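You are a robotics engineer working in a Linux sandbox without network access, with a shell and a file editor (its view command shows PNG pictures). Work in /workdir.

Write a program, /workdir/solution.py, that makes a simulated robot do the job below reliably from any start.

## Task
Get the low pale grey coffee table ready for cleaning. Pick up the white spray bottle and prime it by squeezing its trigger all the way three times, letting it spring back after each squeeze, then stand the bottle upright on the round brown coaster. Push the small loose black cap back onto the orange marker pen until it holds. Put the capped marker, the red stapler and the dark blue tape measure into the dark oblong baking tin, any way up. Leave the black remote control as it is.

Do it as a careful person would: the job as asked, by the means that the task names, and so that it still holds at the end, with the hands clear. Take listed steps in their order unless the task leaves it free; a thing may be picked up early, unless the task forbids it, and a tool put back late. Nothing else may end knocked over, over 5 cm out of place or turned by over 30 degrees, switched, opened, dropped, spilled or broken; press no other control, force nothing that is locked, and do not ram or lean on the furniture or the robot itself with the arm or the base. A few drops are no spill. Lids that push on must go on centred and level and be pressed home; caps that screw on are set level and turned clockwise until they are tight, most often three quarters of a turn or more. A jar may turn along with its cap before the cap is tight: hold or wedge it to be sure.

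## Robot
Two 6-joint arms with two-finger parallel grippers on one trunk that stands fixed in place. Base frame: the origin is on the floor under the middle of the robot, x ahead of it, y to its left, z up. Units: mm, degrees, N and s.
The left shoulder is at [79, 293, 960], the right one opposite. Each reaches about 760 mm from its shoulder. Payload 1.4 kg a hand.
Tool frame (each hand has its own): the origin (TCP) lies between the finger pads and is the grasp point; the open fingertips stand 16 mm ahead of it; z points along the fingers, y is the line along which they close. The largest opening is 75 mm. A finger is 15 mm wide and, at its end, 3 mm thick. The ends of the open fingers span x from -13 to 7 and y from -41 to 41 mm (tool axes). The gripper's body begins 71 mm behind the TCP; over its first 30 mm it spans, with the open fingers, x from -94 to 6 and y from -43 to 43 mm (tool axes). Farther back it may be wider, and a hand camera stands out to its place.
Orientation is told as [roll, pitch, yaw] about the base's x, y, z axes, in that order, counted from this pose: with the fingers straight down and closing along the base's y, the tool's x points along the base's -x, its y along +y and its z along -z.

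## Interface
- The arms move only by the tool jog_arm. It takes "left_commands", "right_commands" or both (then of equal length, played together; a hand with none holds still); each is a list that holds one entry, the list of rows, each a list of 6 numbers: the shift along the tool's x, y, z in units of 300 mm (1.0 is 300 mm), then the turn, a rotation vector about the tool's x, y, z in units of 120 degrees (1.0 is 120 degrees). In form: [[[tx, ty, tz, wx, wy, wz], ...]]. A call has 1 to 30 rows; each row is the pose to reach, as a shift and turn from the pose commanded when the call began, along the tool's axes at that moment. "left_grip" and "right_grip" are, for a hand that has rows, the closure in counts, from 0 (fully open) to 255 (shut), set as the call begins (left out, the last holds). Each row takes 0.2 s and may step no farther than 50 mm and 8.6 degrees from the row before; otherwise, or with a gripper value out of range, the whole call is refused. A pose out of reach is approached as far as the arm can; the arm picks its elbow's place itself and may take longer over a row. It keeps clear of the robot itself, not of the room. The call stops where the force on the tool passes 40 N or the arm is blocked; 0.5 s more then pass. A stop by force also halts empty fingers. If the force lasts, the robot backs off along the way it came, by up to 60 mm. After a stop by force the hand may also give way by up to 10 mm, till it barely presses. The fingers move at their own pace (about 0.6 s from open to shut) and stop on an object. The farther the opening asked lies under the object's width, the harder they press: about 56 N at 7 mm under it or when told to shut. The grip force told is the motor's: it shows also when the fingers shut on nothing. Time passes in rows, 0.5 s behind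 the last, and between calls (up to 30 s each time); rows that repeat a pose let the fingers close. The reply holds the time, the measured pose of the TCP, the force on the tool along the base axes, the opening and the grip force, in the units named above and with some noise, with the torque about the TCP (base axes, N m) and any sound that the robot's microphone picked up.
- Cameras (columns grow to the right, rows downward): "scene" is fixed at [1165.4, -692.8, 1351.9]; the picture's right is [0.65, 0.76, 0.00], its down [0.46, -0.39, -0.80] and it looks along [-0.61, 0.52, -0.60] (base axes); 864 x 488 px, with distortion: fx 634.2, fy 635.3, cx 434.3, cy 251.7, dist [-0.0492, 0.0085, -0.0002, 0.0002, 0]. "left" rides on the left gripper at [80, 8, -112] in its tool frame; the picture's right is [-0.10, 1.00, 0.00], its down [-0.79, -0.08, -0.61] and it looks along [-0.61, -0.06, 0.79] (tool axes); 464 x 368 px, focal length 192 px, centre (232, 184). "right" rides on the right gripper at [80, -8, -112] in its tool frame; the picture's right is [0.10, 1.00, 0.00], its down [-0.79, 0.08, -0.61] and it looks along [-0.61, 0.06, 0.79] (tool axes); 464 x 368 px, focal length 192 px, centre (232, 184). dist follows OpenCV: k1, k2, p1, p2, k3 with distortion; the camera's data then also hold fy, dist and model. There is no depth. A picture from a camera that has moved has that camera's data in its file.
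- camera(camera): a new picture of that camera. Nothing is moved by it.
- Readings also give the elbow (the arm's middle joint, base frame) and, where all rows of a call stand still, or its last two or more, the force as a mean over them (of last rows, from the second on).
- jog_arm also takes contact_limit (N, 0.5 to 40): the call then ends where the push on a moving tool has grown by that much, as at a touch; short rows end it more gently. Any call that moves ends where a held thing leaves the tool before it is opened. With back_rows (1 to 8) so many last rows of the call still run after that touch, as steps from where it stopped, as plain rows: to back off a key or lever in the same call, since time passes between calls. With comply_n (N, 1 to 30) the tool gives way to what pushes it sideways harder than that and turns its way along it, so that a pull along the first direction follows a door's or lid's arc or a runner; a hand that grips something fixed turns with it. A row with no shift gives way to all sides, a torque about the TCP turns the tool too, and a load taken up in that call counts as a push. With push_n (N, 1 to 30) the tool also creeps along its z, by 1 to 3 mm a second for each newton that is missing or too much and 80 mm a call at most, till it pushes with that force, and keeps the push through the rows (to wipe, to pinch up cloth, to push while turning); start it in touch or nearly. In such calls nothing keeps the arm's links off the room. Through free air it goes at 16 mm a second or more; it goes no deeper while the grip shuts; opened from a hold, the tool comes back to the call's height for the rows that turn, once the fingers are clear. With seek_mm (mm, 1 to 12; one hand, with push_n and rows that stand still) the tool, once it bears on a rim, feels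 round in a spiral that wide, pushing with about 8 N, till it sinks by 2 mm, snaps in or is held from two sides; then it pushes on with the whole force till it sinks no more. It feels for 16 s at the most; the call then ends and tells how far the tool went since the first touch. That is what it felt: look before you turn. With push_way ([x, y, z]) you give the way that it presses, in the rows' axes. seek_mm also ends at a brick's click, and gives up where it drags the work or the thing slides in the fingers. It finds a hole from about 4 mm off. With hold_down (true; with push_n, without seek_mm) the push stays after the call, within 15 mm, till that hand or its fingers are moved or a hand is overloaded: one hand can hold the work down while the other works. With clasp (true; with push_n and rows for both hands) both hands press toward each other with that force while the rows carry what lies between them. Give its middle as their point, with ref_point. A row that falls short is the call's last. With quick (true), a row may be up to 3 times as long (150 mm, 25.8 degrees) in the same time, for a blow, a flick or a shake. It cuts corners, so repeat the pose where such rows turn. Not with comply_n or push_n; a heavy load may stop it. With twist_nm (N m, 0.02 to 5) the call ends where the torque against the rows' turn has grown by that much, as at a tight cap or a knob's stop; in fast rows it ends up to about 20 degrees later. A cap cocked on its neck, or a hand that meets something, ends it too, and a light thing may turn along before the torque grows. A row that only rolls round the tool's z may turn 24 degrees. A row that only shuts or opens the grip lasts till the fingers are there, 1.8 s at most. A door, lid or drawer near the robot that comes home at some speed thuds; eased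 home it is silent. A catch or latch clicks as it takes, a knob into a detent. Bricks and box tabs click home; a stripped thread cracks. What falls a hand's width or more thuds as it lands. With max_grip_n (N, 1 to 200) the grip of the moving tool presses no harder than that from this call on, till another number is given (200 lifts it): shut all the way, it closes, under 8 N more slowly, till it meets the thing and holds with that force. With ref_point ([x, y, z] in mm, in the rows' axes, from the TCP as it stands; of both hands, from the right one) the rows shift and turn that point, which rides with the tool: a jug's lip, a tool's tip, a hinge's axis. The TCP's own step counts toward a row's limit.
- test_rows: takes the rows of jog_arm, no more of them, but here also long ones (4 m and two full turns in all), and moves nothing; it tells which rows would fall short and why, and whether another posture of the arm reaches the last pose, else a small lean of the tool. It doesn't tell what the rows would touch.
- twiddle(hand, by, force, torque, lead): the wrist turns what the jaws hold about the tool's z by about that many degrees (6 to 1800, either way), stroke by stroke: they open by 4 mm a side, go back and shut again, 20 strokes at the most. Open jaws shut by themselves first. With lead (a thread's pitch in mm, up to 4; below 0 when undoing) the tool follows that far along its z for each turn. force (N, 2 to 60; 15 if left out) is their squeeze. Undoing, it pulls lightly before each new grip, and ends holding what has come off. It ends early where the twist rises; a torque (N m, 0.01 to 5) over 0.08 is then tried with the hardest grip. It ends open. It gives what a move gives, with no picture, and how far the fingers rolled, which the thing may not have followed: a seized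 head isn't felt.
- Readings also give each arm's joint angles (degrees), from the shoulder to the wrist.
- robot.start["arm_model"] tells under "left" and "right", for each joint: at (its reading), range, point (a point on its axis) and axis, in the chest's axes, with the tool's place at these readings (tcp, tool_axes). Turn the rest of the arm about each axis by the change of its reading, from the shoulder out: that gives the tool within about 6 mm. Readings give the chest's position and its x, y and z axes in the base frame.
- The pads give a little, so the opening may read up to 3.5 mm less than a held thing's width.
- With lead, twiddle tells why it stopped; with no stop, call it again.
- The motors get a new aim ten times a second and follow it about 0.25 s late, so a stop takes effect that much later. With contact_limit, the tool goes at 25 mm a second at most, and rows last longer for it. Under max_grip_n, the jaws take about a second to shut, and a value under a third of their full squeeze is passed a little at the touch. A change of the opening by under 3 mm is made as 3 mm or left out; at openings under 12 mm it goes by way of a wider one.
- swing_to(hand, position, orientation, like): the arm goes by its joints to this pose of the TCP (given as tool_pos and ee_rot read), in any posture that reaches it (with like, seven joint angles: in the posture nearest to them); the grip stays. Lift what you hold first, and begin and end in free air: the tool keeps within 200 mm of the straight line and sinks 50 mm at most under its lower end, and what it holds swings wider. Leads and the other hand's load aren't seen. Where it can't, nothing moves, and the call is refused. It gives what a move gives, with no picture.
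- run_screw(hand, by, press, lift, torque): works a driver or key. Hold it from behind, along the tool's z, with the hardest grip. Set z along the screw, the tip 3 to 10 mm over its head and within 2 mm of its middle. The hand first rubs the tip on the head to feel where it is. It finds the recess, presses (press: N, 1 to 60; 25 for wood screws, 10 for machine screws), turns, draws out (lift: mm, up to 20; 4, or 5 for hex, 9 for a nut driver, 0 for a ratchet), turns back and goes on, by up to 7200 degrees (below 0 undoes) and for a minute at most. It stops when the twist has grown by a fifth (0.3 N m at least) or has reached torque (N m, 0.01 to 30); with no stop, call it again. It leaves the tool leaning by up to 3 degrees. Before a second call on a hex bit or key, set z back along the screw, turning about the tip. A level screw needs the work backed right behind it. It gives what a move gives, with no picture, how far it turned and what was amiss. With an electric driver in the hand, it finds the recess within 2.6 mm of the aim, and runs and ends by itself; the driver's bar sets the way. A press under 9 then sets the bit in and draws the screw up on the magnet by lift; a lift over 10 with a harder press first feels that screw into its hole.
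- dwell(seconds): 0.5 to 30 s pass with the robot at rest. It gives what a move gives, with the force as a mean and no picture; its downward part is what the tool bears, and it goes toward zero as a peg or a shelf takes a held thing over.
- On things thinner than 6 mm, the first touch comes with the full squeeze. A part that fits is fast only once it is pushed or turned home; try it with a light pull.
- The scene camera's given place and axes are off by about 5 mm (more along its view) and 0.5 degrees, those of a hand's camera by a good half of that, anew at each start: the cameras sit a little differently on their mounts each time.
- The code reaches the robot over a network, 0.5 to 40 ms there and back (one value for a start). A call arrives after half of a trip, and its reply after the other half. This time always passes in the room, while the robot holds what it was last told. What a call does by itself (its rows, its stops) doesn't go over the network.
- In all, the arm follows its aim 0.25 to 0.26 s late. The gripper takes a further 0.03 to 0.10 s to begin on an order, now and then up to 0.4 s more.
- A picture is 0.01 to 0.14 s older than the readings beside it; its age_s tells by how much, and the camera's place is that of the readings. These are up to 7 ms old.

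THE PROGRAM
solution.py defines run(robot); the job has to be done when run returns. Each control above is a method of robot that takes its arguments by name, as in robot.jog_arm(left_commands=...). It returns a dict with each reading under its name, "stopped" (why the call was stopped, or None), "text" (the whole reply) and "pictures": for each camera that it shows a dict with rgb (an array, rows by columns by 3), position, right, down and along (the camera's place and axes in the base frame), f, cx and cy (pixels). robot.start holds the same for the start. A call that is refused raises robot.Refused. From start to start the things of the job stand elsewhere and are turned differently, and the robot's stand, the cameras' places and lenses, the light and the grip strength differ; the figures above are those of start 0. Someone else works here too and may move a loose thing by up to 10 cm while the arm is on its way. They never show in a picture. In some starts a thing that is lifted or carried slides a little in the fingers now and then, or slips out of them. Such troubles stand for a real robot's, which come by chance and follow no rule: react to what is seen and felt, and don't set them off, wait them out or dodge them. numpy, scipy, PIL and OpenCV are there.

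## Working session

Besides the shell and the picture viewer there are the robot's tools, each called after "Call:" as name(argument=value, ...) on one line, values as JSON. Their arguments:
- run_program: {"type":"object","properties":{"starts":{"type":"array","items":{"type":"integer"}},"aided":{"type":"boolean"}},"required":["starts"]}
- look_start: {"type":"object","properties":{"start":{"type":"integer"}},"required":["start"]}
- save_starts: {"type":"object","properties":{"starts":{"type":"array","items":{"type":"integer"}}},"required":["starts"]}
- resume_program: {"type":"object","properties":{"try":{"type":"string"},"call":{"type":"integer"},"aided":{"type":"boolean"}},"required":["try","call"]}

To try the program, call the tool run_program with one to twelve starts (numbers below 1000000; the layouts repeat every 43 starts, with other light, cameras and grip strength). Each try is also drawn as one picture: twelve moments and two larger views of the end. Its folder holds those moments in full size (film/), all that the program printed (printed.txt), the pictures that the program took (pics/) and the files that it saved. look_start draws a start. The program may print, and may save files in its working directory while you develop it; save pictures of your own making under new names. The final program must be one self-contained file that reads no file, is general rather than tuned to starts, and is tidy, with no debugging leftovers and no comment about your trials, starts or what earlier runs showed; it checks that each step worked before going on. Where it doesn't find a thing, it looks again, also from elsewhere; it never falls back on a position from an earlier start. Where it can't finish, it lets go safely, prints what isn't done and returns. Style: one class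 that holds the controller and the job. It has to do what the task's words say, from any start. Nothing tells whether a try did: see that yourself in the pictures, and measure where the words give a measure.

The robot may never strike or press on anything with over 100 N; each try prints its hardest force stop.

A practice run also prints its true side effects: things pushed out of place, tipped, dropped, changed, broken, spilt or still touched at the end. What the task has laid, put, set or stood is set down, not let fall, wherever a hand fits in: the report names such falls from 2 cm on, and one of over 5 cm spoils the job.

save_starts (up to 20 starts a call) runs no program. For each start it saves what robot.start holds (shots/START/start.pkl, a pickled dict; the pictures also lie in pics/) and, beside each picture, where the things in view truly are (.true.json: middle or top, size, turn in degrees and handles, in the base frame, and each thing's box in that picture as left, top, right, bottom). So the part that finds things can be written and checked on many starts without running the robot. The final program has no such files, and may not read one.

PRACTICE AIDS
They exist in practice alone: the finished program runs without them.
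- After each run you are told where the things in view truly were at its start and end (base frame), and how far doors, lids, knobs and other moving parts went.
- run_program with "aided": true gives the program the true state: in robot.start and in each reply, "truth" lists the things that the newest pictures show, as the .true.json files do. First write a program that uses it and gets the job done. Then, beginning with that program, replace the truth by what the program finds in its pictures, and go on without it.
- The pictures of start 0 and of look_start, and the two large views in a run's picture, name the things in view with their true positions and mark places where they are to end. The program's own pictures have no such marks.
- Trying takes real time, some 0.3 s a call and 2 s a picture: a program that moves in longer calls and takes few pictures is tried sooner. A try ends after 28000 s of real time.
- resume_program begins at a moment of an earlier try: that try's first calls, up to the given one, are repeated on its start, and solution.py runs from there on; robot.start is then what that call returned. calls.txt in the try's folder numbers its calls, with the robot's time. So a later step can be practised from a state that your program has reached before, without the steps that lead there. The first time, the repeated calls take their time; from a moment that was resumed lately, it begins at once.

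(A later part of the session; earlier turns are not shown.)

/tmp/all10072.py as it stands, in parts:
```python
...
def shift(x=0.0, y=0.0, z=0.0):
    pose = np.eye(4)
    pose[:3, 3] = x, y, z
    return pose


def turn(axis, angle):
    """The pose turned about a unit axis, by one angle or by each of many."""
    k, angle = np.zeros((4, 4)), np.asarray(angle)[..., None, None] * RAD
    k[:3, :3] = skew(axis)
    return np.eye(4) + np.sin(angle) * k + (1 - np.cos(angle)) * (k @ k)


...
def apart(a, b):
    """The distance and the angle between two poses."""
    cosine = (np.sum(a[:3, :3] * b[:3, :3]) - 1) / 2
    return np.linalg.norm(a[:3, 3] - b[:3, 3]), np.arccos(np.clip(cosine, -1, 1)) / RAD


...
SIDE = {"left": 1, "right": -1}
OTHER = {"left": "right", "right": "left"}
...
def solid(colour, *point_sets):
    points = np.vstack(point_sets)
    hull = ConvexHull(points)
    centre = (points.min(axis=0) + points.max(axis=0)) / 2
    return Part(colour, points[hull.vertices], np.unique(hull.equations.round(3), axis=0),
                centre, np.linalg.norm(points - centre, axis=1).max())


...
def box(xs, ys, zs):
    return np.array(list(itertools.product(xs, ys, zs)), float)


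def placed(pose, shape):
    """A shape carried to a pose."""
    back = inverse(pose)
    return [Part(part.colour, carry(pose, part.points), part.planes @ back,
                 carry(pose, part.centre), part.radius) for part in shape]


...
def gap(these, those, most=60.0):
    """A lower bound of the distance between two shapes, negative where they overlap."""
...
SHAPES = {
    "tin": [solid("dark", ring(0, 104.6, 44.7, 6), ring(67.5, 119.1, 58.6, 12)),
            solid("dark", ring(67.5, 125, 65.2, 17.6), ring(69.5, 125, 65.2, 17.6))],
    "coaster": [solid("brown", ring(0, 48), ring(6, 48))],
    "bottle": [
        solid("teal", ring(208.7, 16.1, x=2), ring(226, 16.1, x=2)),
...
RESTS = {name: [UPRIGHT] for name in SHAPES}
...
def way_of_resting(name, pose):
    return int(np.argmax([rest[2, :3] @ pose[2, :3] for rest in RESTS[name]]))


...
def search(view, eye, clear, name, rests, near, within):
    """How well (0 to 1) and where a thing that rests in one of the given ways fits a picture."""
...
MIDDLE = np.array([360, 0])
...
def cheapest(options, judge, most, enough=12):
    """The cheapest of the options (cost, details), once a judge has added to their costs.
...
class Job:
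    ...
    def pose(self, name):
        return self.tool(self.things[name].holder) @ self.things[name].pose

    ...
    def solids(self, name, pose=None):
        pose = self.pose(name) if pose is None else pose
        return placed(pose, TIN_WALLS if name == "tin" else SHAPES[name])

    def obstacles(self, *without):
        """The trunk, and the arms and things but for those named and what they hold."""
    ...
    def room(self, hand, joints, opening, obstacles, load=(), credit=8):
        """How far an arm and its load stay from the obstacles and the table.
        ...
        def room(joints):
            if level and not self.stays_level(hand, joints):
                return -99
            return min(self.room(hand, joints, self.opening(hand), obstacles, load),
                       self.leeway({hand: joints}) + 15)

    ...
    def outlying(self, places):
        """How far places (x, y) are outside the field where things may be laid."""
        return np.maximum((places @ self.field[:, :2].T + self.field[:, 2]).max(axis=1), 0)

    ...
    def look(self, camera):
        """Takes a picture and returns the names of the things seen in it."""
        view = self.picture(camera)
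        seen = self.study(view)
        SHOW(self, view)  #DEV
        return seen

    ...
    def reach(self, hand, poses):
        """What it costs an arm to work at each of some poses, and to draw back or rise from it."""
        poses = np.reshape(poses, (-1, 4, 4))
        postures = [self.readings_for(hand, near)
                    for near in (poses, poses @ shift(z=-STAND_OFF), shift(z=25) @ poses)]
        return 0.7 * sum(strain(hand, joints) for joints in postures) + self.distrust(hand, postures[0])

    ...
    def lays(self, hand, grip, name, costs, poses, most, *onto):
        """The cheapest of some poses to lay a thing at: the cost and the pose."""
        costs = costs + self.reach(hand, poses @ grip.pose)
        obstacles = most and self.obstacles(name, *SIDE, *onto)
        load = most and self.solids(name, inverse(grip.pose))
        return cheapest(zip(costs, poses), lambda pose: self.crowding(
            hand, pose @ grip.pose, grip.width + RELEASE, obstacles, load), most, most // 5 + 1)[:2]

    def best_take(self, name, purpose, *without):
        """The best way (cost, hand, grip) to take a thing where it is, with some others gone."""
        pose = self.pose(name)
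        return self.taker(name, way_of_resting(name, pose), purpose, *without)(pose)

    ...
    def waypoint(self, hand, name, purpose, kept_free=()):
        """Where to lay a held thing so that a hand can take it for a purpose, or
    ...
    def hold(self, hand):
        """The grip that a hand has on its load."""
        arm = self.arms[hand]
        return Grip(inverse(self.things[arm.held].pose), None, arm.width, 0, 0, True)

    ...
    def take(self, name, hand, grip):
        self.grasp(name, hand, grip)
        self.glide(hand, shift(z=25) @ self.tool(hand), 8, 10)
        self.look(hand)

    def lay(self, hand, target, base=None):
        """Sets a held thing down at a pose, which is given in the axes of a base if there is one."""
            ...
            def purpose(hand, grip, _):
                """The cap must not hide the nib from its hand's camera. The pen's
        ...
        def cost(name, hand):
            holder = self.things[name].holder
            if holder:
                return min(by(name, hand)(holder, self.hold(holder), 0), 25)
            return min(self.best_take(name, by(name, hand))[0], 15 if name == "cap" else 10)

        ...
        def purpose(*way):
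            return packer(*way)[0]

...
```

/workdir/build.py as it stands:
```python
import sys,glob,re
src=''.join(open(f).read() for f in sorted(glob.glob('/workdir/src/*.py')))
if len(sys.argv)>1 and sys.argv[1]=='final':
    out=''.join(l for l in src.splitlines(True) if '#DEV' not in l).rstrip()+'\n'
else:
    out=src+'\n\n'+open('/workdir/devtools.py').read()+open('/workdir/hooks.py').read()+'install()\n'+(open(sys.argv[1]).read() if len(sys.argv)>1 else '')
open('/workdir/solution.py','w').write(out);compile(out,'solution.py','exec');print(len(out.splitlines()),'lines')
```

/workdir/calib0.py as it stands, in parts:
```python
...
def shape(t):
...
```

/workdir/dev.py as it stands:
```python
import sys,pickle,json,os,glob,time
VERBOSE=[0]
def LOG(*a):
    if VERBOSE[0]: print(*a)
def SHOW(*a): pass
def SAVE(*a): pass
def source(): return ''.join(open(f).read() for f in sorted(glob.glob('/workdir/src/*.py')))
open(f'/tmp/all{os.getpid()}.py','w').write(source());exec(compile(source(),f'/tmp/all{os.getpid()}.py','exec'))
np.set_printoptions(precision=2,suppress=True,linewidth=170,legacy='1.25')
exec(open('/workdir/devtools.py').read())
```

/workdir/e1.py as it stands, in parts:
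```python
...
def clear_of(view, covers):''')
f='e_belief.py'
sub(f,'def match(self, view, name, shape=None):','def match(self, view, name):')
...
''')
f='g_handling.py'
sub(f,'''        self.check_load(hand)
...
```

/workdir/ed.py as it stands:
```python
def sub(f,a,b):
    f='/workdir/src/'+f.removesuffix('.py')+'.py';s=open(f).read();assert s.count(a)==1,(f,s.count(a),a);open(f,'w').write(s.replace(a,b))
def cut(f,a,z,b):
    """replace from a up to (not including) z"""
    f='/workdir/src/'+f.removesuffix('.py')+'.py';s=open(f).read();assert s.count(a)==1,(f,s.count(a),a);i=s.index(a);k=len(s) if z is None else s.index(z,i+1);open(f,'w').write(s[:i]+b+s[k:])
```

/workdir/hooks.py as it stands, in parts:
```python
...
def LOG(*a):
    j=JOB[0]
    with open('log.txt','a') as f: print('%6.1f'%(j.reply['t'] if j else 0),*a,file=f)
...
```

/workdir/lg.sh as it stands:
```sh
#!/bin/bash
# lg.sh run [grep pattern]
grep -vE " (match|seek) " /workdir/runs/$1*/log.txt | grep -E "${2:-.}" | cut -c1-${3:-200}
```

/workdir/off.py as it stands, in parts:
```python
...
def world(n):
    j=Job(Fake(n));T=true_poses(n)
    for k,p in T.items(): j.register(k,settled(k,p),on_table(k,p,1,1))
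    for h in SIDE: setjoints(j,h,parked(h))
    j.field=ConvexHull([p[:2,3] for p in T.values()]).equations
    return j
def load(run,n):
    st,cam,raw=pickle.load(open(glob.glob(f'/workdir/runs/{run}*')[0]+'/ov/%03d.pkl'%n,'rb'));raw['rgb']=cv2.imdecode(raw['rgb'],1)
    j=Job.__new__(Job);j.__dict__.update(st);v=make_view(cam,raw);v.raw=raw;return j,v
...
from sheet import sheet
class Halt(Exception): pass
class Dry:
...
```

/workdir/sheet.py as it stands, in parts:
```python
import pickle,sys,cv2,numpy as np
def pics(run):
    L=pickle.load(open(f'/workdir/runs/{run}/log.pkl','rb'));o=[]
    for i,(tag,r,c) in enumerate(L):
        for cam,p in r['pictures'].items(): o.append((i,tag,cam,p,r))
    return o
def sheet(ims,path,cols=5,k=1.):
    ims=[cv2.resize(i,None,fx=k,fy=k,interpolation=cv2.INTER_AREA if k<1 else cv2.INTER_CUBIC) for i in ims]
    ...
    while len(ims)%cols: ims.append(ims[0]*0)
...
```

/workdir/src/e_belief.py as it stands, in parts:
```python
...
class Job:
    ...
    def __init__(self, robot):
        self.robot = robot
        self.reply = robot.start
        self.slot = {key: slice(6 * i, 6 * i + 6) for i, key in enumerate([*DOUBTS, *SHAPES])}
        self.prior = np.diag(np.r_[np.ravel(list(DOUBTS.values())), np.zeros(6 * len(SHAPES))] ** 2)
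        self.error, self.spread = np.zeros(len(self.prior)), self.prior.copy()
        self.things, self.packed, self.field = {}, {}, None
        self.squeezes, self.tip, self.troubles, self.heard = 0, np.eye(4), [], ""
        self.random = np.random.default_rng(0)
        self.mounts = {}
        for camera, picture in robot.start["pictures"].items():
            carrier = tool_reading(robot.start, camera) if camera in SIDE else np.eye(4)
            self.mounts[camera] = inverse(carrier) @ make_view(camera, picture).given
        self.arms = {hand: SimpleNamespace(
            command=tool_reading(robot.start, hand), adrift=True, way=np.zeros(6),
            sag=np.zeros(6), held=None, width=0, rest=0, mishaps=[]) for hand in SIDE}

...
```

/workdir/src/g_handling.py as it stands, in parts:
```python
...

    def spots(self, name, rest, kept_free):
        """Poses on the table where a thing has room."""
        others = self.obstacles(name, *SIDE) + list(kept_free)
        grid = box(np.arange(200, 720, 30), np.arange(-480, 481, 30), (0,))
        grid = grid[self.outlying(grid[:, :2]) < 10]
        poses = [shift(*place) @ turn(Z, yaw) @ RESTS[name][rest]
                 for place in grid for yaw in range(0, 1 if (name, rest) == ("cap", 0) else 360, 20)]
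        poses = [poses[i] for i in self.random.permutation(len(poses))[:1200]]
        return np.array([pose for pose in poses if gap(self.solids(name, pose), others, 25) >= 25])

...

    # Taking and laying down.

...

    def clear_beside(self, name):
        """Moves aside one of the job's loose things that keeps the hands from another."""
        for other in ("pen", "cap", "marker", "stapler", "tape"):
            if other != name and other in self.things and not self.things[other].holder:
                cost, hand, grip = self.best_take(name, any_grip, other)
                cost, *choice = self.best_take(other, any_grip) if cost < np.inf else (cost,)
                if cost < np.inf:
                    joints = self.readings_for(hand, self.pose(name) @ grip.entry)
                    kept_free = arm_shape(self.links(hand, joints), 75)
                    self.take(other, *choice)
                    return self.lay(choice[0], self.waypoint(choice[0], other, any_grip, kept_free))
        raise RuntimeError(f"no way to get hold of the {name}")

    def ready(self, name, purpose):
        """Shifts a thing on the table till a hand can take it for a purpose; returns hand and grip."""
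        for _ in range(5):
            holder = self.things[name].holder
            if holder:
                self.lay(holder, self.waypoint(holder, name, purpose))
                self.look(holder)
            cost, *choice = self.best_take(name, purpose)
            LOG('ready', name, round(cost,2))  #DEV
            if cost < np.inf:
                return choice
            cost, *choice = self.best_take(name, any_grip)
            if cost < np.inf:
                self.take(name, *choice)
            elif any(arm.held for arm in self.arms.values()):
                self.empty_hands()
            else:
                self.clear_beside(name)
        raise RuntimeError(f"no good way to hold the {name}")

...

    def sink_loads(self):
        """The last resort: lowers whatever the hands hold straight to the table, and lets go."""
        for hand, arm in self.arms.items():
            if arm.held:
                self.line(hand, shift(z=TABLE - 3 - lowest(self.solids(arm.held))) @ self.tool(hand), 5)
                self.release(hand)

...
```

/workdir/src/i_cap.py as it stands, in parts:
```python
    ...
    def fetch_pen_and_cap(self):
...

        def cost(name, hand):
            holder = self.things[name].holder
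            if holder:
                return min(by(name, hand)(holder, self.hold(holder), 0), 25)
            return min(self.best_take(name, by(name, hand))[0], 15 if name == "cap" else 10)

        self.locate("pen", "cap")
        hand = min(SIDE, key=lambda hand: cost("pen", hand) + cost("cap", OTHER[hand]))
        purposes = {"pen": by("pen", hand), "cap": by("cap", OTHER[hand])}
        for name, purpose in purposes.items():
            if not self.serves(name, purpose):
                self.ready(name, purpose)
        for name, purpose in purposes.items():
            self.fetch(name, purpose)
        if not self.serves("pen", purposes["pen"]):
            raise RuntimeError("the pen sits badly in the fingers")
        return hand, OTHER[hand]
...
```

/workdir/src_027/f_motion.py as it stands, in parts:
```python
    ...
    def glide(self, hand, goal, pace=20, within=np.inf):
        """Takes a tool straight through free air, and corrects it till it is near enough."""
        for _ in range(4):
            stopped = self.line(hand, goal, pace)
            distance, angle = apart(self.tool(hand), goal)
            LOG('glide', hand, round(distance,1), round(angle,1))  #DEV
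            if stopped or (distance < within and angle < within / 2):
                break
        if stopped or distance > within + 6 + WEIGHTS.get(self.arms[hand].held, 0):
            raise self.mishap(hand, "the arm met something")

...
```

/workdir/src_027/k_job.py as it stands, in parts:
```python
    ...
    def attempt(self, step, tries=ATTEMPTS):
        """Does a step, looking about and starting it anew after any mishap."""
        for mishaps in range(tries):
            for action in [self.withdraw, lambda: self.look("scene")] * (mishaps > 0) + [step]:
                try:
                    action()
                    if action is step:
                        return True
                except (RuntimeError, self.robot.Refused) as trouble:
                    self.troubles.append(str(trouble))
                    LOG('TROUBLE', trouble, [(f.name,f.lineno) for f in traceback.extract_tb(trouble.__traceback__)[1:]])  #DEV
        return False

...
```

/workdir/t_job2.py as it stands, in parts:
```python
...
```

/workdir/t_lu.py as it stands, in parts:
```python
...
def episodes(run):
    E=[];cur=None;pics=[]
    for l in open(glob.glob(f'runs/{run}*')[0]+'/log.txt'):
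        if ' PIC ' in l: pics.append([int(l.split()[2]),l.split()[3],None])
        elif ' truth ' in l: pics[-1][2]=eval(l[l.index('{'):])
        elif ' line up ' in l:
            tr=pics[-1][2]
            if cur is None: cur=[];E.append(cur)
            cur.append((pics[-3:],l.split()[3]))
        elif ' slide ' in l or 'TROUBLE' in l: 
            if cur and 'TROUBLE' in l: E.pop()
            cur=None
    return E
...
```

View /workdir/v/o.jpg

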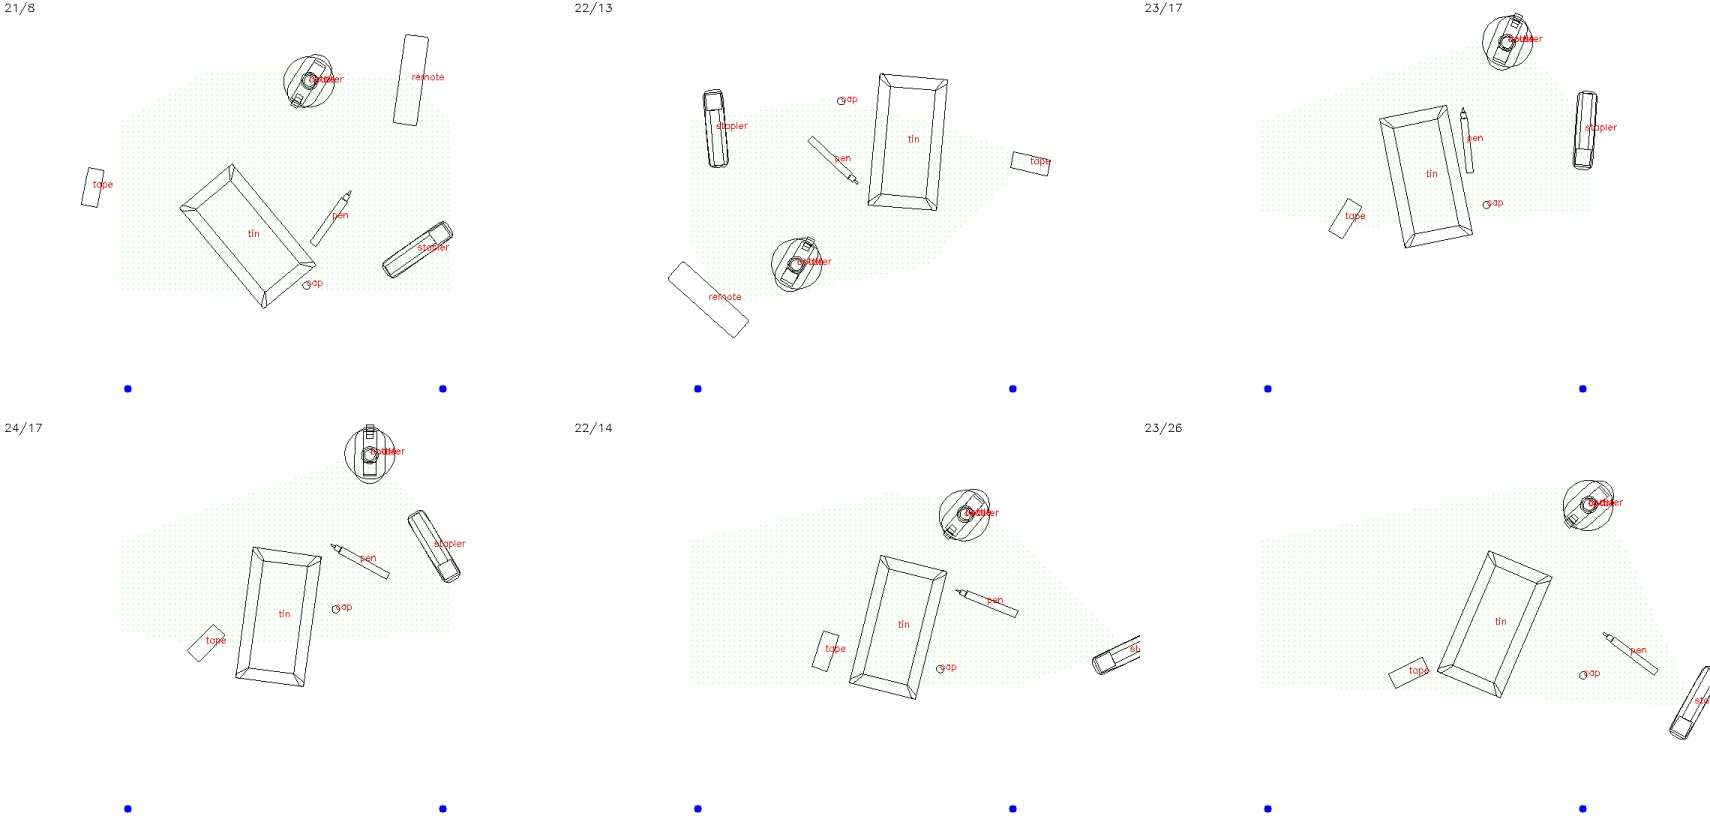

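```bash
cd /workdir && cat > t_gap.py <<'E'
from off import *
import re
def flat(j,n):
    p=np.vstack([q.points for q in placed(j.pose(n),SHAPES[n])]);return [solid(None,p*[1,1,0],p*[1,1,0]+[0,0,50])]
def near(j,n): return min((round(gap(flat(j,n),flat(j,o),200)),o) for o in j.things if o!=n and not j.things[o].holder)
for n in('pen','cap','stapler','tape'): print(n,sorted(near(world(k),n)[0] for k in range(30)))
for d in sorted(glob.glob('runs/02[1-9]*')):
    if not os.path.exists(d+'/log.txt'): continue
    L=open(d+'/log.txt').read().split('\n');k=int(d.split('start')[1])
    for i,l in enumerate(L):
        m=re.search(r'TROUBLE the (\w+) (has been moved|was not where)',l)
        if m:
            pic=[int(x.split()[2]) for x in L[i:] if ' PIC ' in x][:2]
            try: j,v=load(d[5:],pic[-1]);n=m[1];w=world(k);print(d,l[:7],n,'moved',np.round(apart(j.pose(n),w.pose(n))),'to',j.pose(n)[:2,3].round(),'near',near(j,n))
            except Exception as e: print(d,l[:60],repr(e))
E
timeout 500 python t_gap.py
```

```text
pen [26, 28, 45, 54, 54, 57, 58, 58, 58, 59, 62, 64, 64, 66, 66, 75, 75, 75, 77, 77, 77, 77, 77, 77, 77, 77, 77, 77, 77, 78]
cap [24, 26, 35, 36, 36, 37, 39, 41, 46, 47, 48, 48, 48, 49, 49, 51, 51, 55, 69, 69, 73, 75, 77, 77, 77, 77, 77, 77, 78, 78]
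stapler [26, 58, 64, 66, 68, 68, 69, 78, 80, 81, 84, 88, 98, 104, 104, 106, 111, 113, 118, 130, 130, 133, 135, 135, 145, 147, 166, 176, 178, 184]
tape [15, 17, 27, 29, 34, 34, 36, 40, 41, 48, 49, 49, 55, 58, 60, 61, 63, 76, 77, 81, 83, 87, 88, 98, 103, 109, 111, 116, 126, 133]
runs/022_start0  131.3  pen moved [52.  2.] to [ 385. -116.] near (52, 'cap')
runs/024_start1  138.0  pen moved [ 17. 178.] to [ 420. -109.] near (57, 'stapler')
runs/024_start1  145.9  pen moved [6. 2.] to [ 431. -106.] near (65, 'stapler')
runs/024_start4  193.3  stapler moved [62. 35.] to [ 502. -237.] near (56, 'remote')
runs/024_start5  166.3  pen moved [172.  63.] to [433.  -1.] near (31, 'tin')
runs/026_start3  576.2  stapler moved [187.  90.] to [485. 320.] near (155, 'cap')
runs/027_start20  134.2  pen moved [15.  3.] to [ 426. -314.] near (58, 'tin')
runs/027_start20  408.8  stapler moved [71. 23.] to [ 313. -378.] near (95, 'tin')
runs/027_start3  222.3  pen moved [103. 129.] to [522. 194.] near (70, 'cap')
```

```bash
cd /workdir && cat > e3.py <<'E'
from ed import *
sub('i_cap','''        hand = min(SIDE, key=lambda hand: cost("pen", hand) + cost("cap", OTHER[hand]))
''','''        hand = min(SIDE, key=lambda hand: (
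            cost("pen", hand) + cost("cap", OTHER[hand]) + 3 * self.arms[hand].pen_tries))
        self.arms[hand].pen_tries += 1
''')
sub('e_belief','held=None, width=0, rest=0, mishaps=[])','held=None, width=0, rest=0, mishaps=[], pen_tries=0)')
sub('g_handling','for _ in range(5):\n            holder','for _ in range(4):\n            holder')
E
python e3.py && python build.py && (OMP_NUM_THREADS=1 timeout 300 python t_job2.py 24 17 3; OMP_NUM_THREADS=1 timeout 200 python t_job2.py 22 14 24) | cut -c1-300
```

```text
2273 lines
24 17  28s botL botR penR penR penR penR capR capR capR capR penR penR penR capR penR capL staR tapL  ['no good way to hold the pen@cap_pen>fetch_pen_and_cap>ready', 'no good way to hold the cap@cap_pen>fetch_pen_and_cap>ready'] 
24  3  26s botL capL penL capR marR staL staR tapR   
22 14  31s botL penR penR penR penR capR capR capR capR penR penR penR capR capR capR capR penR penL capR staR tapR  ['no good way to hold the pen@cap_pen>fetch_pen_and_cap>ready', 'no good way to hold the cap@cap_pen>fetch_pen_and_cap>ready'] 
22 24  25s botR penR penR penR penL capR staR tapL   
```

```bash
cd /workdir && cat > e4.py <<'E'
from ed import *
f='g_handling'
cut(f,'    def spots(','    # Taking and laying down.','''    def spots(self, name, rest, kept_free=()):
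        """Poses on the table where a thing has room."""
        others = self.obstacles(name, *SIDE) + list(kept_free)
        grid = box(np.arange(200, 720, 25), np.arange(-480, 481, 25), (0,))
        grid = grid[self.outlying(grid[:, :2]) < 10]
        poses = [shift(*place) @ turn(Z, yaw) @ RESTS[name][rest]
                 for place in grid for yaw in range(0, 1 if (name, rest) == ("cap", 0) else 360, 20)]
        poses = [poses[i] for i in self.random.permutation(len(poses))[:3000]]
        return np.array([pose for pose in poses if gap(self.solids(name, pose), others, 25) >= 25])

    def relayer(self, name, purpose):
        """A function that finds the cost and the pose of laying a thing on the
        table so that a hand can then take it for a purpose."""
        holder, here = self.things[name].holder, self.pose(name)
        rest = self.arms[holder].rest if holder else way_of_resting(name, here)
        taker, spots = self.taker(name, rest, purpose), self.spots(name, rest)
        costs = np.array([taker(pose, 0)[0] + apart(pose, here)[0] / 200 for pose in spots])
        costs, spots = costs[costs < np.inf], spots[costs < np.inf]
        retake = functools.cache(lambda i: taker(spots[i], 20)[0])

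        def best(hand, grip, most):
            def judge(i, pose):
                return retake(i) < np.inf and retake(i) + self.lays(hand, grip, name, 0, pose[None], 1)[0] or np.inf

            options = zip(costs + self.reach(hand, spots @ grip.pose), itertools.count(), spots)
            cost, _, pose = cheapest(options, judge, 5 * most, most // 5 + 1)
            return cost, pose

        return best

''')
sub(f,'''                return retake(i) < np.inf and retake(i) + self.lays(hand, grip, name, 0, pose[None], 1)[0] or np.inf
''','''                return retake(i) + self.lays(hand, grip, name, 0, pose[None], 1)[0]
''')
sub(f,'''    def clear_beside(self, name):''','''    def put_aside(self, hand, kept_free=()):
        """Lays a held thing on a free place of the table, well within reach."""
        arm = self.arms[hand]
        spots = self.spots(arm.held, arm.rest, kept_free)
        costs = np.linalg.norm(spots[:, :2, 3] - MIDDLE, axis=1) / 80
        cost, pose = self.lays(hand, self.hold(hand), arm.held, costs, spots, 100)
        if cost == np.inf:
            raise RuntimeError(f"no free place for the {arm.held}")
        self.lay(hand, pose)

    def clear_beside(self, name):''')
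sub(f,'return self.lay(choice[0], self.waypoint(choice[0], other, any_grip, kept_free))','return self.put_aside(choice[0], kept_free)')
cut(f,'    def ready(','    def sink_loads','''    def relay(self, name, purpose):
        """Shifts a thing on the table: to where a hand can take it for a purpose, or else nearer."""
        relayer, hand = self.relayer(name, purpose), self.things[name].holder
        if not hand:
            cost, hand, grip = self.best_take(name, lambda *way: relayer(*way)[0])
            if cost == np.inf:
                cost, hand, grip = self.best_take(name, any_grip)
            if cost == np.inf:
                return self.empty_hands() if any(arm.held for arm in self.arms.values()) else self.clear_beside(name)
            self.take(name, hand, grip)
        cost, pose = relayer(hand, self.hold(hand), 60)
        LOG('relay', name, round(cost,2))  #DEV
        if cost < np.inf:
            self.lay(hand, pose)
        else:
            self.put_aside(hand)
        self.look(hand)

    def ready(self, name, purpose):
        """Sees to it that a hand can take a thing for a purpose; returns the hand and the grip."""
        for shifts_left in (3, 2, 1, 0):
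            if not self.things[name].holder:
                cost, *choice = self.best_take(name, purpose)
                LOG('ready', name, round(cost,2))  #DEV
                if cost < np.inf:
                    return choice
            if shifts_left:
                self.relay(name, purpose)
        raise RuntimeError(f"no good way to hold the {name}")

    def empty_hands(self):
        """Lays whatever the hands hold on the table."""
        for hand, arm in self.arms.items():
            if arm.held:
                self.put_aside(hand)

''')
E
python e4.py && grep -n waypoint src/* ; python build.py && (OMP_NUM_THREADS=1 timeout 300 python t_job2.py 24 17 3; OMP_NUM_THREADS=1 timeout 280 python t_job2.py 22 14 24 12 3 20 26) | cut -c1-300
```

```text
2297 lines
24 17  29s botL botR penR penL capR staR tapL   
24  3  35s botL capL penL capR marR staL staR tapR   
22 14  21s botL penR penL capR staR tapR   
22 24  21s botR penR penL capR staR tapL   
22 12  16s botL penR penL capR staR staR tapL   
22  3  29s botR capL penL capR marR staL staR tapR   
22 20  20s botR penR penL capR marR staR tapR   
22 26  35s botR penR penL capR marR staR tapR   
```

```bash
cd /workdir && cat > e5.py <<'E'
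from ed import *
sub('g_handling','''        return np.array([pose for pose in poses if gap(self.solids(name, pose), others, 25) >= 25])''','''        free = [pose for pose in poses if gap(self.solids(name, pose), others, 25) >= 25]
        return np.reshape(free, (-1, 4, 4))''')
sub('k_job','except (RuntimeError, self.robot.Refused) as trouble:','except Exception as trouble:')
sub('k_job',"LOG('TROUBLE', trouble,","LOG('TROUBLE', trouble if isinstance(trouble, RuntimeError) else 'BUG ' + repr(trouble),")
E
python e5.py && sed -i 's/^class Halt(Exception)/class Halt(BaseException)/' off.py && python build.py && OMP_NUM_THREADS=1 timeout 280 python t_job.py 5 9 11 12 14 15 16 | cut -c1-300
```

```text
2298 lines
 9  22s botL penL capR staR staL tapL   
11  32s botR penR penL capR marL staR tapL   
12  14s botL penR capL marR staR tapL   
14  15s botR penR penL capR staR tapR   
15  13s botL penR capL marL staR tapL   
16  11s botL penR capL staR tapL   
```

Call:
run_program(starts=[9,11,12,14,15,16,17,18], aided=false)

```text
start 9: the program ran to its end; ended at 400 s after 347 calls; force stops 0; side effects: none; picture: runs/028_start9/film.png
truly, at the start (base frame, mm): spray bottle middle [629.0, 199.0, 587.0], turned -30.0 degrees; spray bottle trigger middle [597.0, 218.0, 677.0], turned to -0.0 degrees (shut 0.0, open 20.0); coaster middle [655.0, 0.0, 455.0], turned -89.0 degrees; marker pen middle [438.0, -1.0, 459.0], turned 107.0 degrees; loaf tin middle [415.0, 161.0, 487.0], turned -11.0 degrees; stapler middle [307.0, -213.0, 468.0], turned -9.0 degrees; tape measure middle [368.0, 317.0, 485.0], turned 91.0 degrees; coffee table middle [506.0, 300.0, 225.0], turned 0.0 degrees; marker cap middle [321.0, 50.0, 467.0], turned 0.0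 degrees; stapler arm middle [308.0, -213.0, 493.0], turned to -0.0 degrees (shut 0.0, open 9.0)
truly, at the end (base frame, mm): spray bottle middle [652.0, -2.0, 593.0], turned -25.0 degrees; spray bottle trigger middle [619.0, 14.0, 683.0], turned to -0.0 degrees (shut 0.0, open 20.0); coaster middle [655.0, 0.0, 455.0], turned -89.0 degrees; marker pen middle [391.0, 145.0, 463.0], turned 79.0 degrees; loaf tin middle [417.0, 161.0, 487.0], turned -11.0 degrees; stapler middle [400.0, 187.0, 472.0], turned -9.0 degrees; tape measure middle [497.0, 138.0, 489.0], turned 79.0 degrees
truly, parts that move: spray bottle trigger turns from 0 (shut) to 20 (open) degrees: -0 at the start, -0 to 20 on the way, -0 at the end; stapler arm turns from 0 (shut) to 9 (open) degrees: -0 at the start, -0 to -0 on the way, -0 at the end
Mishaps: the pen slipped from the fingers
The job is done.

start 11: the program ran to its end; ended at 503 s after 456 calls; force stops 0; side effects: none; picture: runs/028_start11/film.png
truly, at the start (base frame, mm): spray bottle middle [572.0, 9.0, 587.0], turned 64.0 degrees; spray bottle trigger middle [556.0, -24.0, 677.0], turned to -0.0 degrees (shut 0.0, open 20.0); coaster middle [600.0, -134.0, 455.0], turned -1.0 degrees; marker pen middle [348.0, -151.0, 459.0], turned 108.0 degrees; loaf tin middle [301.0, 12.0, 487.0], turned 169.0 degrees; stapler middle [313.0, -308.0, 468.0], turned -5.0 degrees; tape measure middle [397.0, 210.0, 485.0], turned 90.0 degrees; stapler arm middle [314.0, -308.0, 493.0], turned to -0.0 degrees (shut 0.0, open 9.0); coffee table middle [416.0, 150.0, 225.0], turned 0.0 degrees; remote control middle [606.0, -300.0, 461.0], turned 60.0 degrees; marker cap middle [231.0, -100.0, 467.0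], turned 0.0 degrees
truly, at the end (base frame, mm): spray bottle middle [608.0, -125.0, 593.0], turned 6.0 degrees; spray bottle trigger middle [572.0, -129.0, 683.0], turned to -0.0 degrees (shut 0.0, open 20.0); coaster middle [600.0, -134.0, 455.0], turned -1.0 degrees; marker pen middle [281.0, -5.0, 463.0], turned 80.0 degrees; loaf tin middle [301.0, 13.0, 487.0], turned 169.0 degrees; stapler middle [275.0, 25.0, 472.0], turned -11.0 degrees; tape measure middle [376.0, -7.0, 489.0], turned 80.0 degrees
truly, parts that move: spray bottle trigger turns from 0 (shut) to 20 (open) degrees: -0 at the start, -0 to 20 on the way, -0 at the end; stapler arm turns from 0 (shut) to 9 (open) degrees: -0 at the start, -0 to -0 on the way, -0 at the end
Mishaps: the bottle slipped from the fingers; the arm can't follow its path; a pose is out of reach; the pen has moved
The job is done.

start 12: the program ran to its end; ended at 375 s after 341 calls; force stops 0; side effects: none; picture: runs/028_start12/film.png
truly, at the start (base frame, mm): spray bottle middle [603.0, 213.0, 587.0], turned 34.0 degrees; spray bottle trigger middle [572.0, 192.0, 677.0], turned to -0.0 degrees (shut 0.0, open 20.0); coaster middle [667.0, 97.0, 455.0], turned 105.0 degrees; marker pen middle [531.0, -55.0, 459.0], turned 153.0 degrees; loaf tin middle [313.0, 37.0, 487.0], turned -18.0 degrees; stapler middle [567.0, -218.0, 468.0], turned -116.0 degrees; tape measure middle [386.0, 245.0, 485.0], turned 45.0 degrees; marker cap middle [412.0, -101.0, 467.0], turned 45.0 degrees; stapler arm middle [566.0, -219.0, 493.0], turned to -0.0 degrees (shut 0.0, open 9.0)
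truly, at the end (base frame, mm): spray bottle middle [673.0, 91.0, 593.0], turned -14.0 degrees; spray bottle trigger middle [637.0, 99.0, 683.0], turned to -0.0 degrees (shut 0.0, open 20.0); coaster middle [667.0, 97.0, 455.0], turned 105.0 degrees; marker pen middle [293.0, 25.0, 463.0], turned -108.0 degrees; loaf tin middle [313.0, 37.0, 487.0], turned -18.0 degrees; stapler middle [298.0, 58.0, 472.0], turned 162.0 degrees; tape measure middle [389.0, 7.0, 489.0], turned -108.0 degrees
truly, parts that move: spray bottle trigger turns from 0 (shut) to 20 (open) degrees: -0 at the start, -0 to 20 on the way, -0 at the end; stapler arm turns from 0 (shut) to 9 (open) degrees: -0 at the start, -0 to 0.3 on the way, -0 at the end
The job is done.

start 14: the program ran to its end; ended at 376 s after 343 calls; force stops 0; side effects: none; picture: runs/028_start14/film.png
truly, at the start (base frame, mm): spray bottle middle [652.0, -66.0, 587.0], turned -41.0 degrees; spray bottle trigger middle [624.0, -43.0, 677.0], turned to -0.0 degrees (shut 0.0, open 20.0); coaster middle [626.0, -243.0, 455.0], turned -93.0 degrees; marker pen middle [437.0, -234.0, 459.0], turned 107.0 degrees; loaf tin middle [380.0, -63.0, 487.0], turned 0.0 degrees; stapler middle [370.0, -499.0, 468.0], turned 90.0 degrees; tape measure middle [369.0, 68.0, 485.0], turned -83.0 degrees; marker cap middle [320.0, -183.0, 467.0], turned 0.0 degrees; stapler arm middle [370.0, -498.0, 493.0], turned to -0.0 degrees (shut 0.0, open 9.0)
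truly, at the end (base frame, mm): spray bottle middle [618.0, -244.0, 593.0], turned 3.0 degrees; spray bottle trigger middle [582.0, -246.0, 683.0], turned to -0.0 degrees (shut 0.0, open 20.0); coaster middle [626.0, -243.0, 455.0], turned -93.0 degrees; loaf tin middle [380.0, -63.0, 487.0], turned 0.0 degrees; stapler middle [361.0, -53.0, 472.0], turned -180.0 degrees; tape measure middle [463.0, -61.0, 489.0], turned -91.0 degrees
truly, parts that move: spray bottle trigger turns from 0 (shut) to 20 (open) degrees: -0 at the start, -0 to 20 on the way, -0 at the end; stapler arm turns from 0 (shut) to 9 (open) degrees: -0 at the start, -0 to -0 on the way, -0 at the end
Mishaps: the tape slipped from the fingers
The job is done.

start 15: the program ran to its end; ended at 380 s after 344 calls; force stops 0; side effects: none; picture: runs/028_start15/film.png
truly, at the start (base frame, mm): spray bottle middle [586.0, 78.0, 587.0], turned 141.0 degrees; spray bottle trigger middle [614.0, 55.0, 677.0], turned to -0.0 degrees (shut 0.0, open 20.0); coaster middle [550.0, -85.0, 455.0], turned 57.0 degrees; marker pen middle [397.0, -101.0, 459.0], turned 107.0 degrees; loaf tin middle [355.0, 138.0, 487.0], turned 153.0 degrees; stapler middle [371.0, -247.0, 468.0], turned 56.0 degrees; tape measure middle [354.0, 313.0, 485.0], turned 179.0 degrees; stapler arm middle [372.0, -246.0, 493.0], turned to -0.0 degrees (shut 0.0, open 9.0); marker cap middle [280.0, -50.0, 467.0], turned 0.0 degrees; coffee table middle [465.0, 200.0, 225.0], turned 0.0 degrees
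truly, at the end (base frame, mm): spray bottle middle [551.0, -83.0, 593.0], turned 145.0 degrees; spray bottle trigger middle [581.0, -104.0, 683.0], turned to -0.0 degrees (shut 0.0, open 20.0); coaster middle [550.0, -85.0, 455.0], turned 57.0 degrees; marker pen middle [323.0, 128.0, 463.0], turned -116.0 degrees; loaf tin middle [356.0, 136.0, 487.0], turned 154.0 degrees; stapler middle [342.0, 161.0, 472.0], turned -25.0 degrees; tape measure middle [427.0, 99.0, 489.0], turned 62.0 degrees
truly, parts that move: spray bottle trigger turns from 0 (shut) to 20 (open) degrees: -0 at the start, -0 to 20 on the way, -0 at the end; stapler arm turns from 0 (shut) to 9 (open) degrees: -0 at the start, -0 to -0 on the way, -0 at the end
The job is done.

start 16: the program ran to its end; ended at 350 s after 317 calls; force stops 0; side effects: none; picture: runs/028_start16/film.png
truly, at the start (base frame, mm): spray bottle middle [588.0, 238.0, 587.0], turned 73.0 degrees; spray bottle trigger middle [578.0, 203.0, 677.0], turned to -0.0 degrees (shut 0.0, open 20.0); coaster middle [599.0, -46.0, 455.0], turned -69.0 degrees; marker pen middle [437.0, -66.0, 459.0], turned 107.0 degrees; loaf tin middle [380.0, 105.0, 487.0], turned 0.0 degrees; stapler middle [387.0, -278.0, 468.0], turned 134.0 degrees; tape measure middle [359.0, 243.0, 485.0], turned -84.0 degrees; marker cap middle [320.0, -15.0, 467.0], turned 0.0 degrees; stapler arm middle [386.0, -277.0, 493.0], turned to -0.0 degrees (shut 0.0, open 9.0); remote control middle [695.0, -215.0, 461.0], turned 60.0 degrees
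truly, at the end (base frame, mm): spray bottle middle [603.0, -45.0, 593.0], turned -51.0 degrees; spray bottle trigger middle [580.0, -17.0, 683.0], turned to -0.0 degrees (shut 0.0, open 20.0); coaster middle [599.0, -46.0, 455.0], turned -69.0 degrees; marker pen middle [353.0, 125.0, 463.0], turned 94.0 degrees; loaf tin middle [380.0, 105.0, 487.0], turned 0.0 degrees; stapler middle [351.0, 89.0, 472.0], turned 179.0 degrees; tape measure middle [458.0, 99.0, 489.0], turned -89.0 degrees
truly, parts that move: spray bottle trigger turns from 0 (shut) to 20 (open) degrees: -0 at the start, -0 to 20 on the way, -0 at the end; stapler arm turns from 0 (shut) to 9 (open) degrees: -0 at the start, -0 to -0 on the way, -0 at the end
Mishaps: the pen doesn't show in front of the cap
The job is done.

start 17: the program ran to its end; ended at 400 s after 352 calls; force stops 0; side effects: none; picture: runs/028_start17/film.png
truly, at the start (base frame, mm): spray bottle middle [653.0, 64.0, 587.0], turned -174.0 degrees; spray bottle trigger middle [690.0, 68.0, 677.0], turned to -0.0 degrees (shut 0.0, open 20.0); coaster middle [729.0, -156.0, 455.0], turned -101.0 degrees; marker pen middle [538.0, -151.0, 459.0], turned 107.0 degrees; loaf tin middle [429.0, 8.0, 487.0], turned -180.0 degrees; stapler middle [562.0, -287.0, 468.0], turned -176.0 degrees; tape measure middle [377.0, 124.0, 485.0], turned 164.0 degrees; marker cap middle [421.0, -100.0, 467.0], turned 0.0 degrees; stapler arm middle [561.0, -287.0, 493.0], turned to -0.0 degrees (shut 0.0, open 9.0); coffee table middle [606.0, 150.0, 225.0], turned 0.0 degrees
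truly, at the end (base frame, mm): spray bottle middle [732.0, -154.0, 593.0], turned 178.0 degrees; spray bottle trigger middle [768.0, -156.0, 683.0], turned to -0.0 degrees (shut 0.0, open 20.0); coaster middle [729.0, -156.0, 455.0], turned -101.0 degrees; marker pen middle [448.0, 19.0, 463.0], turned -91.0 degrees; loaf tin middle [429.0, 8.0, 487.0], turned -180.0 degrees; stapler middle [454.0, -12.0, 472.0], turned -179.0 degrees; tape measure middle [351.0, 3.0, 489.0], turned 93.0 degrees
truly, parts that move: spray bottle trigger turns from 0 (shut) to 20 (open) degrees: -0 at the start, -0 to 20 on the way, -0 at the end; stapler arm turns from 0 (shut) to 9 (open) degrees: -0 at the start, -0 to -0 on the way, -0 at the end
Mishaps: the bottle slipped from the fingers
The job is done.

start 18: the program ran to its end; ended at 479 s after 425 calls; force stops 0; side effects: none; picture: runs/028_start18/film.png
truly, at the start (base frame, mm): spray bottle middle [631.0, 178.0, 587.0], turned 25.0 degrees; spray bottle trigger middle [597.0, 163.0, 677.0], turned to -0.0 degrees (shut 0.0, open 20.0); coaster middle [653.0, -64.0, 455.0], turned 9.0 degrees; marker pen middle [487.0, -46.0, 459.0], turned 107.0 degrees; loaf tin middle [469.0, 231.0, 487.0], turned 92.0 degrees; stapler middle [335.0, -158.0, 468.0], turned -3.0 degrees; tape measure middle [350.0, 311.0, 485.0], turned -41.0 degrees; stapler arm middle [336.0, -158.0, 493.0], turned to -0.0 degrees (shut 0.0, open 9.0); marker cap middle [370.0, 5.0, 467.0], turned 0.0 degrees; coffee table middle [555.0, 255.0, 225.0], turned 0.0 degrees
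truly, at the end (base frame, mm): spray bottle middle [652.0, -72.0, 593.0], turned -30.0 degrees; coaster middle [653.0, -64.0, 455.0], turned 9.0 degrees; loaf tin middle [468.0, 231.0, 487.0], turned 91.0 degrees; stapler middle [461.0, 205.0, 472.0], turned -89.0 degrees; tape measure middle [477.0, 306.0, 489.0], turned 2.0 degrees; stapler arm middle [461.0, 203.0, 497.0], turned to -0.0 degrees (shut 0.0, open 9.0)
truly, parts that move: spray bottle trigger turns from 0 (shut) to 20 (open) degrees: -0 at the start, -0 to 20 on the way, -0 at the end; stapler arm turns from 0 (shut) to 9 (open) degrees: -0 at the start, -0 to -0 on the way, -0 at the end
The job is done.
```

```bash
cd /workdir && cp solution.py sol_028.py && cp -r src src_028 && cat > ends.py <<'E'
import sys,glob,cv2,numpy as np
ims=[]
for d in sorted(glob.glob(f'/workdir/runs/{sys.argv[1]}_*')):
    im=cv2.imread(d+'/film.png');h,w=im.shape[:2];c=im[int(h*.615):int(h*.985),:w//2].copy();cv2.putText(c,d.split('_')[-1],(5,22),0,.8,(0,255,255),2);ims.append(c)
while len(ims)%3: ims.append(ims[0]*0)
cv2.imwrite('/workdir/v/o.jpg',np.vstack([np.hstack(ims[i:i+3]) for i in range(0,len(ims),3)]))
E
python ends.py 028; ls runs/028_start14/film | head -20; for r in 9 11 17 14; do echo == $r; ./lg.sh 028_start$r "TROUBLE|SOUND|STOP|take |lay |pivot|squeeze plan|relay" 190; done
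```

```text
00_0s.png
01_22s.png
02_66s.png
03_83s.png
04_110s.png
05_144s.png
06_173s.png
07_219s.png
08_237s.png
09_291s.png
10_362s.png
11_376s.png
== 9
  57.5 take bottle left off [ 0.08  0.5  -0.27  3.   -0.99  0.39] grip [  0. 128.   0.   0.   0. 254.]
  62.6 squeeze plan 2.23 [ 480. -120.  482.]
  80.2 SOUND heard: click
  87.7 SOUND heard: click
  96.7 SOUND heard: click
 118.5 lay bottle left off [-0.02 -0.86  0.26 -4.89  0.47  0.89]
 141.7 take pen right off [-0.26 -0.01  0.1   0.71  1.24 -0.08] grip [  0.  80.   0. -12.   0. -35.]
 144.9 SOUND heard: thud
 147.4 STOP stopped in row 6 (right hand): the held thing left the tool; the commanded pose is now the measured one []
 147.4 TROUBLE the pen slipped from the fingers [('cap_pen', 2066), ('fetch_pen_and_cap', 1893), ('fetch', 1723), ('take', 1615), ('grasp', 1591), ('make_way', 1289), ('move', 1244), ('drive
 158.9 take pen right off [-0.06  0.01 -0.04 -0.08  0.08  0.52] grip [  0.  80.   0. -12.   0. -35.]
 178.3 take cap left off [-0.42 -0.31  0.15 -0.33  3.71  0.13] grip [146.  84. -26.   0.   0.  10.]
 193.6 pivot pen 0.07 (18.052301164449354, 26.999999999999954)
 253.7 SOUND heard: snap
 263.0 relay marker 2.84
 283.8 lay marker right off [-0.1  -0.5   0.28 -4.38  0.4   1.3 ]
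 303.3 take marker left off [-0.04 -0.05 -0.01 -0.06  0.39 -0.43] grip [  0.  90.   0. -11.   0.   0.]
 319.5 lay marker left off [-0.19  0.29 -0.12 -2.4   0.93  0.97]
 338.8 take stapler right off [-0.06 -0.06  0.05 -0.29 -0.42  0.17] grip [  0. 160.   0. -25.   0.  48.]
 353.0 lay stapler right off [-0.53 -0.03  0.36 -2.89  6.27 -0.34]
 374.4 take tape left off [ 0.03  0.09 -0.09 -0.37 -0.04  0.38] grip [-179.    0.   16.    0.    0.   44.]
 383.7 pivot tape 0 (61.97509019385243, 89.99999999999999)
 390.5 lay tape left off [ 0.23  0.03 -0.12 -1.06  4.67 -4.15]
== 11
  64.6 take bottle right off [0.04 0.36 0.36 2.16 1.49 1.14] grip [  0. 141.   0. -14.   0. 256.]
  69.4 STOP stopped in row 16 (right hand): the held thing left the tool; the commanded pose is now the measured one []
  69.4 TROUBLE the bottle slipped from the fingers [('prime_bottle', 1818), ('fetch', 1723), ('take', 1616), ('glide', 1154), ('line', 1149), ('drive', 1136), ('send', 1115), ('check_holds',
  84.9 take bottle right off [ 0.32  0.08  0.07  0.33 -0.75  0.17] grip [  0. 141.   0.   0.   0. 254.]
  89.8 squeeze plan 2.82 [390. 120. 557.]
 107.3 TROUBLE the arm can't follow its path [('prime_bottle', 1833), ('squeeze', 1802), ('glide', 1154), ('line', 1149), ('drive', 1136), ('send', 1107)]
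 109.0 squeeze plan 2.58 [390. 120. 557.]
 128.0 SOUND heard: click
 135.3 SOUND heard: click
 142.8 SOUND heard: click
 165.0 lay bottle right off [-0.12 -0.98  0.25 -6.6   0.6  -1.96]
 190.6 take pen right off [ 0.   -0.19  0.    0.98 -0.23  0.54] grip [  0.  90.   0. -11.   0. -10.]
 193.7 relay pen 6.98
 202.4 lay pen right off [ 0.08  0.04 -0.13  0.99  1.13  0.31]
 222.0 take pen left off [ 0.2  -0.16 -0.06  0.68 -0.82  0.59] grip [  0.  51.   0. -12.   0. -35.]
 240.8 take cap right off [ 0.25  0.02  0.01  1.23 -2.03  0.01] grip [-126.   96.   34.    0.    0.   10.]
 322.9 TROUBLE a pose is out of reach [('cap_pen', 2070), ('line_up', 2007), ('line', 1148)]
 322.9 TROUBLE a pose is out of reach [('withdraw', 2163), ('line', 1148)]
 322.9 relay pen 2.83
 333.4 TROUBLE the pen has moved [('cap_pen', 2066), ('fetch_pen_and_cap', 1891), ('ready', 1699), ('relay', 1685), ('lay', 1634)]
 361.9 SOUND heard: snap
 371.1 relay marker 3.04
 392.5 lay marker left off [ 0.1  -0.12 -0.04 -0.18  1.09  1.59]
 410.9 take marker left off [ 0.14  0.02 -0.07 -1.74  1.26  0.85] grip [-127.    0. -127.  -11.    0.    0.]
 426.3 lay marker left off [-0.12  0.5  -0.45 -1.38 -1.17  0.2 ]
 447.1 take stapler right off [ 0.06  0.21 -0.02 -0.   -0.16 -0.71] grip [  -0. -170.   -0.    0.    0.   44.]
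 460.1 lay stapler right off [ 0.6   0.24  0.29  1.58  1.36 -2.05]
 481.0 take tape left off [ 0.24 -0.06  0.22 -0.61 -2.35  0.42] grip [  0. 180.   0.   0.   0.  44.]
 488.8 pivot tape 0 (62.73013912864812, 89.99999999999999)
 493.4 lay tape left off [ 0.23  0.8   0.02 -1.47  2.07 -8.5 ]
== 17
  58.5 take bottle right off [-0.08 -0.22  0.15  1.27  0.7   0.16] grip [-149.    0.  101.   14.    0.  252.]
  64.5 STOP stopped in row 20 (right hand): the held thing left the tool; the commanded pose is now the measured one []
  64.5 TROUBLE the bottle slipped from the fingers [('prime_bottle', 1818), ('fetch', 1723), ('take', 1616), ('glide', 1154), ('line', 1149), ('drive', 1136), ('send', 1115), ('check_holds',
  77.6 take bottle right off [ 0.16  0.1   0.07 -1.16 -1.26  0.62] grip [-149.    0.  101.    0.    0.  254.]
  83.5 squeeze plan 2.46 [480. 180. 512.]
 101.8 SOUND heard: click
 110.1 SOUND heard: click
 120.7 SOUND heard: click
 143.9 lay bottle right off [-0.04 -0.19  0.12 -0.99  0.27  1.3 ]
 165.5 take pen right off [-0.09 -0.16  0.2   0.3  -0.09  1.47] grip [  0.  70.   0. -12.   0. -10.]
 168.8 relay pen 9.25
 178.2 lay pen right off [ 0.44 -0.23 -0.33  0.37 -1.27 -0.04]
 197.6 take pen left off [-0.06  0.07 -0.15  0.18  0.52 -0.3 ] grip [  0.  51.   0. -12.   0. -46.]
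 217.3 take cap right off [-0.26 -0.1   0.03  0.58 -1.21  0.23] grip [-110.  110.   30.    0.    0.   10.]
 285.9 SOUND heard: snap
 313.0 lay marker left off [-0.63 -0.1   0.7  -0.87 -0.33  0.17]
 336.7 take stapler right off [-0.25 -0.33 -0.05 -0.56  0.72  0.22] grip [-174.    0.   47.    0.    0.   44.]
 345.1 pivot stapler 0 (32.54287828547632, 44.999999999999936)
 350.9 lay stapler right off [ 0.63  0.5  -0.79 -1.75 -1.52 -2.95]
 371.2 take tape left off [-0.04  0.28  0.06  1.08  1.29 -0.35] grip [  0. 150.   0. -14.   0.  44.]
 385.5 pivot tape 0 (65.17357130651955, 89.99999999999999)
 390.2 lay tape left off [-0.08 -0.3  -0.17 -3.7   3.32  0.22]
== 14
  61.2 take bottle right off [ 0.12 -0.17  0.13 -0.24 -0.27 -0.01] grip [  0. 118.   0. -14.   0. 256.]
  66.3 squeeze plan 2.99 [420. 120. 557.]
  83.2 SOUND heard: click
  90.4 SOUND heard: click
  97.6 SOUND heard: click
 122.2 lay bottle right off [-0.03 -0.03  0.04  0.74 -1.13  0.94]
 144.1 take pen right off [-0.18 -0.13  0.02 -0.19  0.63  1.38] grip [  0.  51.   0. -12.   0. -46.]
 147.2 relay pen 4.34
 154.3 pivot pen 0 (69.92506573009136, 90.0)
 157.8 lay pen right off [-0.78 -0.02  0.85 -3.34 -0.83 -1.  ]
 177.9 take pen left off [ 0.02  0.09 -0.19  1.03 -0.33  0.06] grip [-138.    0. -116.  -12.    0.  -46.]
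 194.0 take cap right off [-0.17  0.09  0.19  1.87  1.19 -0.21] grip [-99. 129.  18.   0.   0.  10.]
 235.9 SOUND heard: snap
 269.1 lay marker left off [-0.32 -0.   -0.11  0.06  0.18  2.47]
 289.6 take stapler right off [-0.18  0.29  0.18  0.58 -1.17 -0.6 ] grip [-180.    0.    0.    0.    0.   44.]
 304.8 lay stapler right off [ 0.63  0.54 -0.37 -4.46 -0.23 -7.18]
 322.3 take tape right off [ 0.03  0.   -0.11 -1.88 -0.38  1.14] grip [-177.    0.   31.    0.    0.   55.]
 328.3 STOP stopped in row 4 (right hand): the held thing left the tool; the commanded pose is now the measured one []
 328.3 TROUBLE the tape slipped from the fingers [('<lambda>', 2215), ('stow', 2148), ('lay', 1628), ('move', 1244), ('drive', 1136), ('send', 1115), ('check_holds', 1306)]
 354.7 take tape right off [-0.22  0.12  0.02  0.33  1.42  0.25] grip [-174.    0.   47.    0.    0.   55.]
 361.9 pivot tape 0 (77.48895755673905, 89.99999999999999)
 366.8 lay tape right off [ 0.3  -0.37 -0.34 -4.84 -5.85 -1.07]
```

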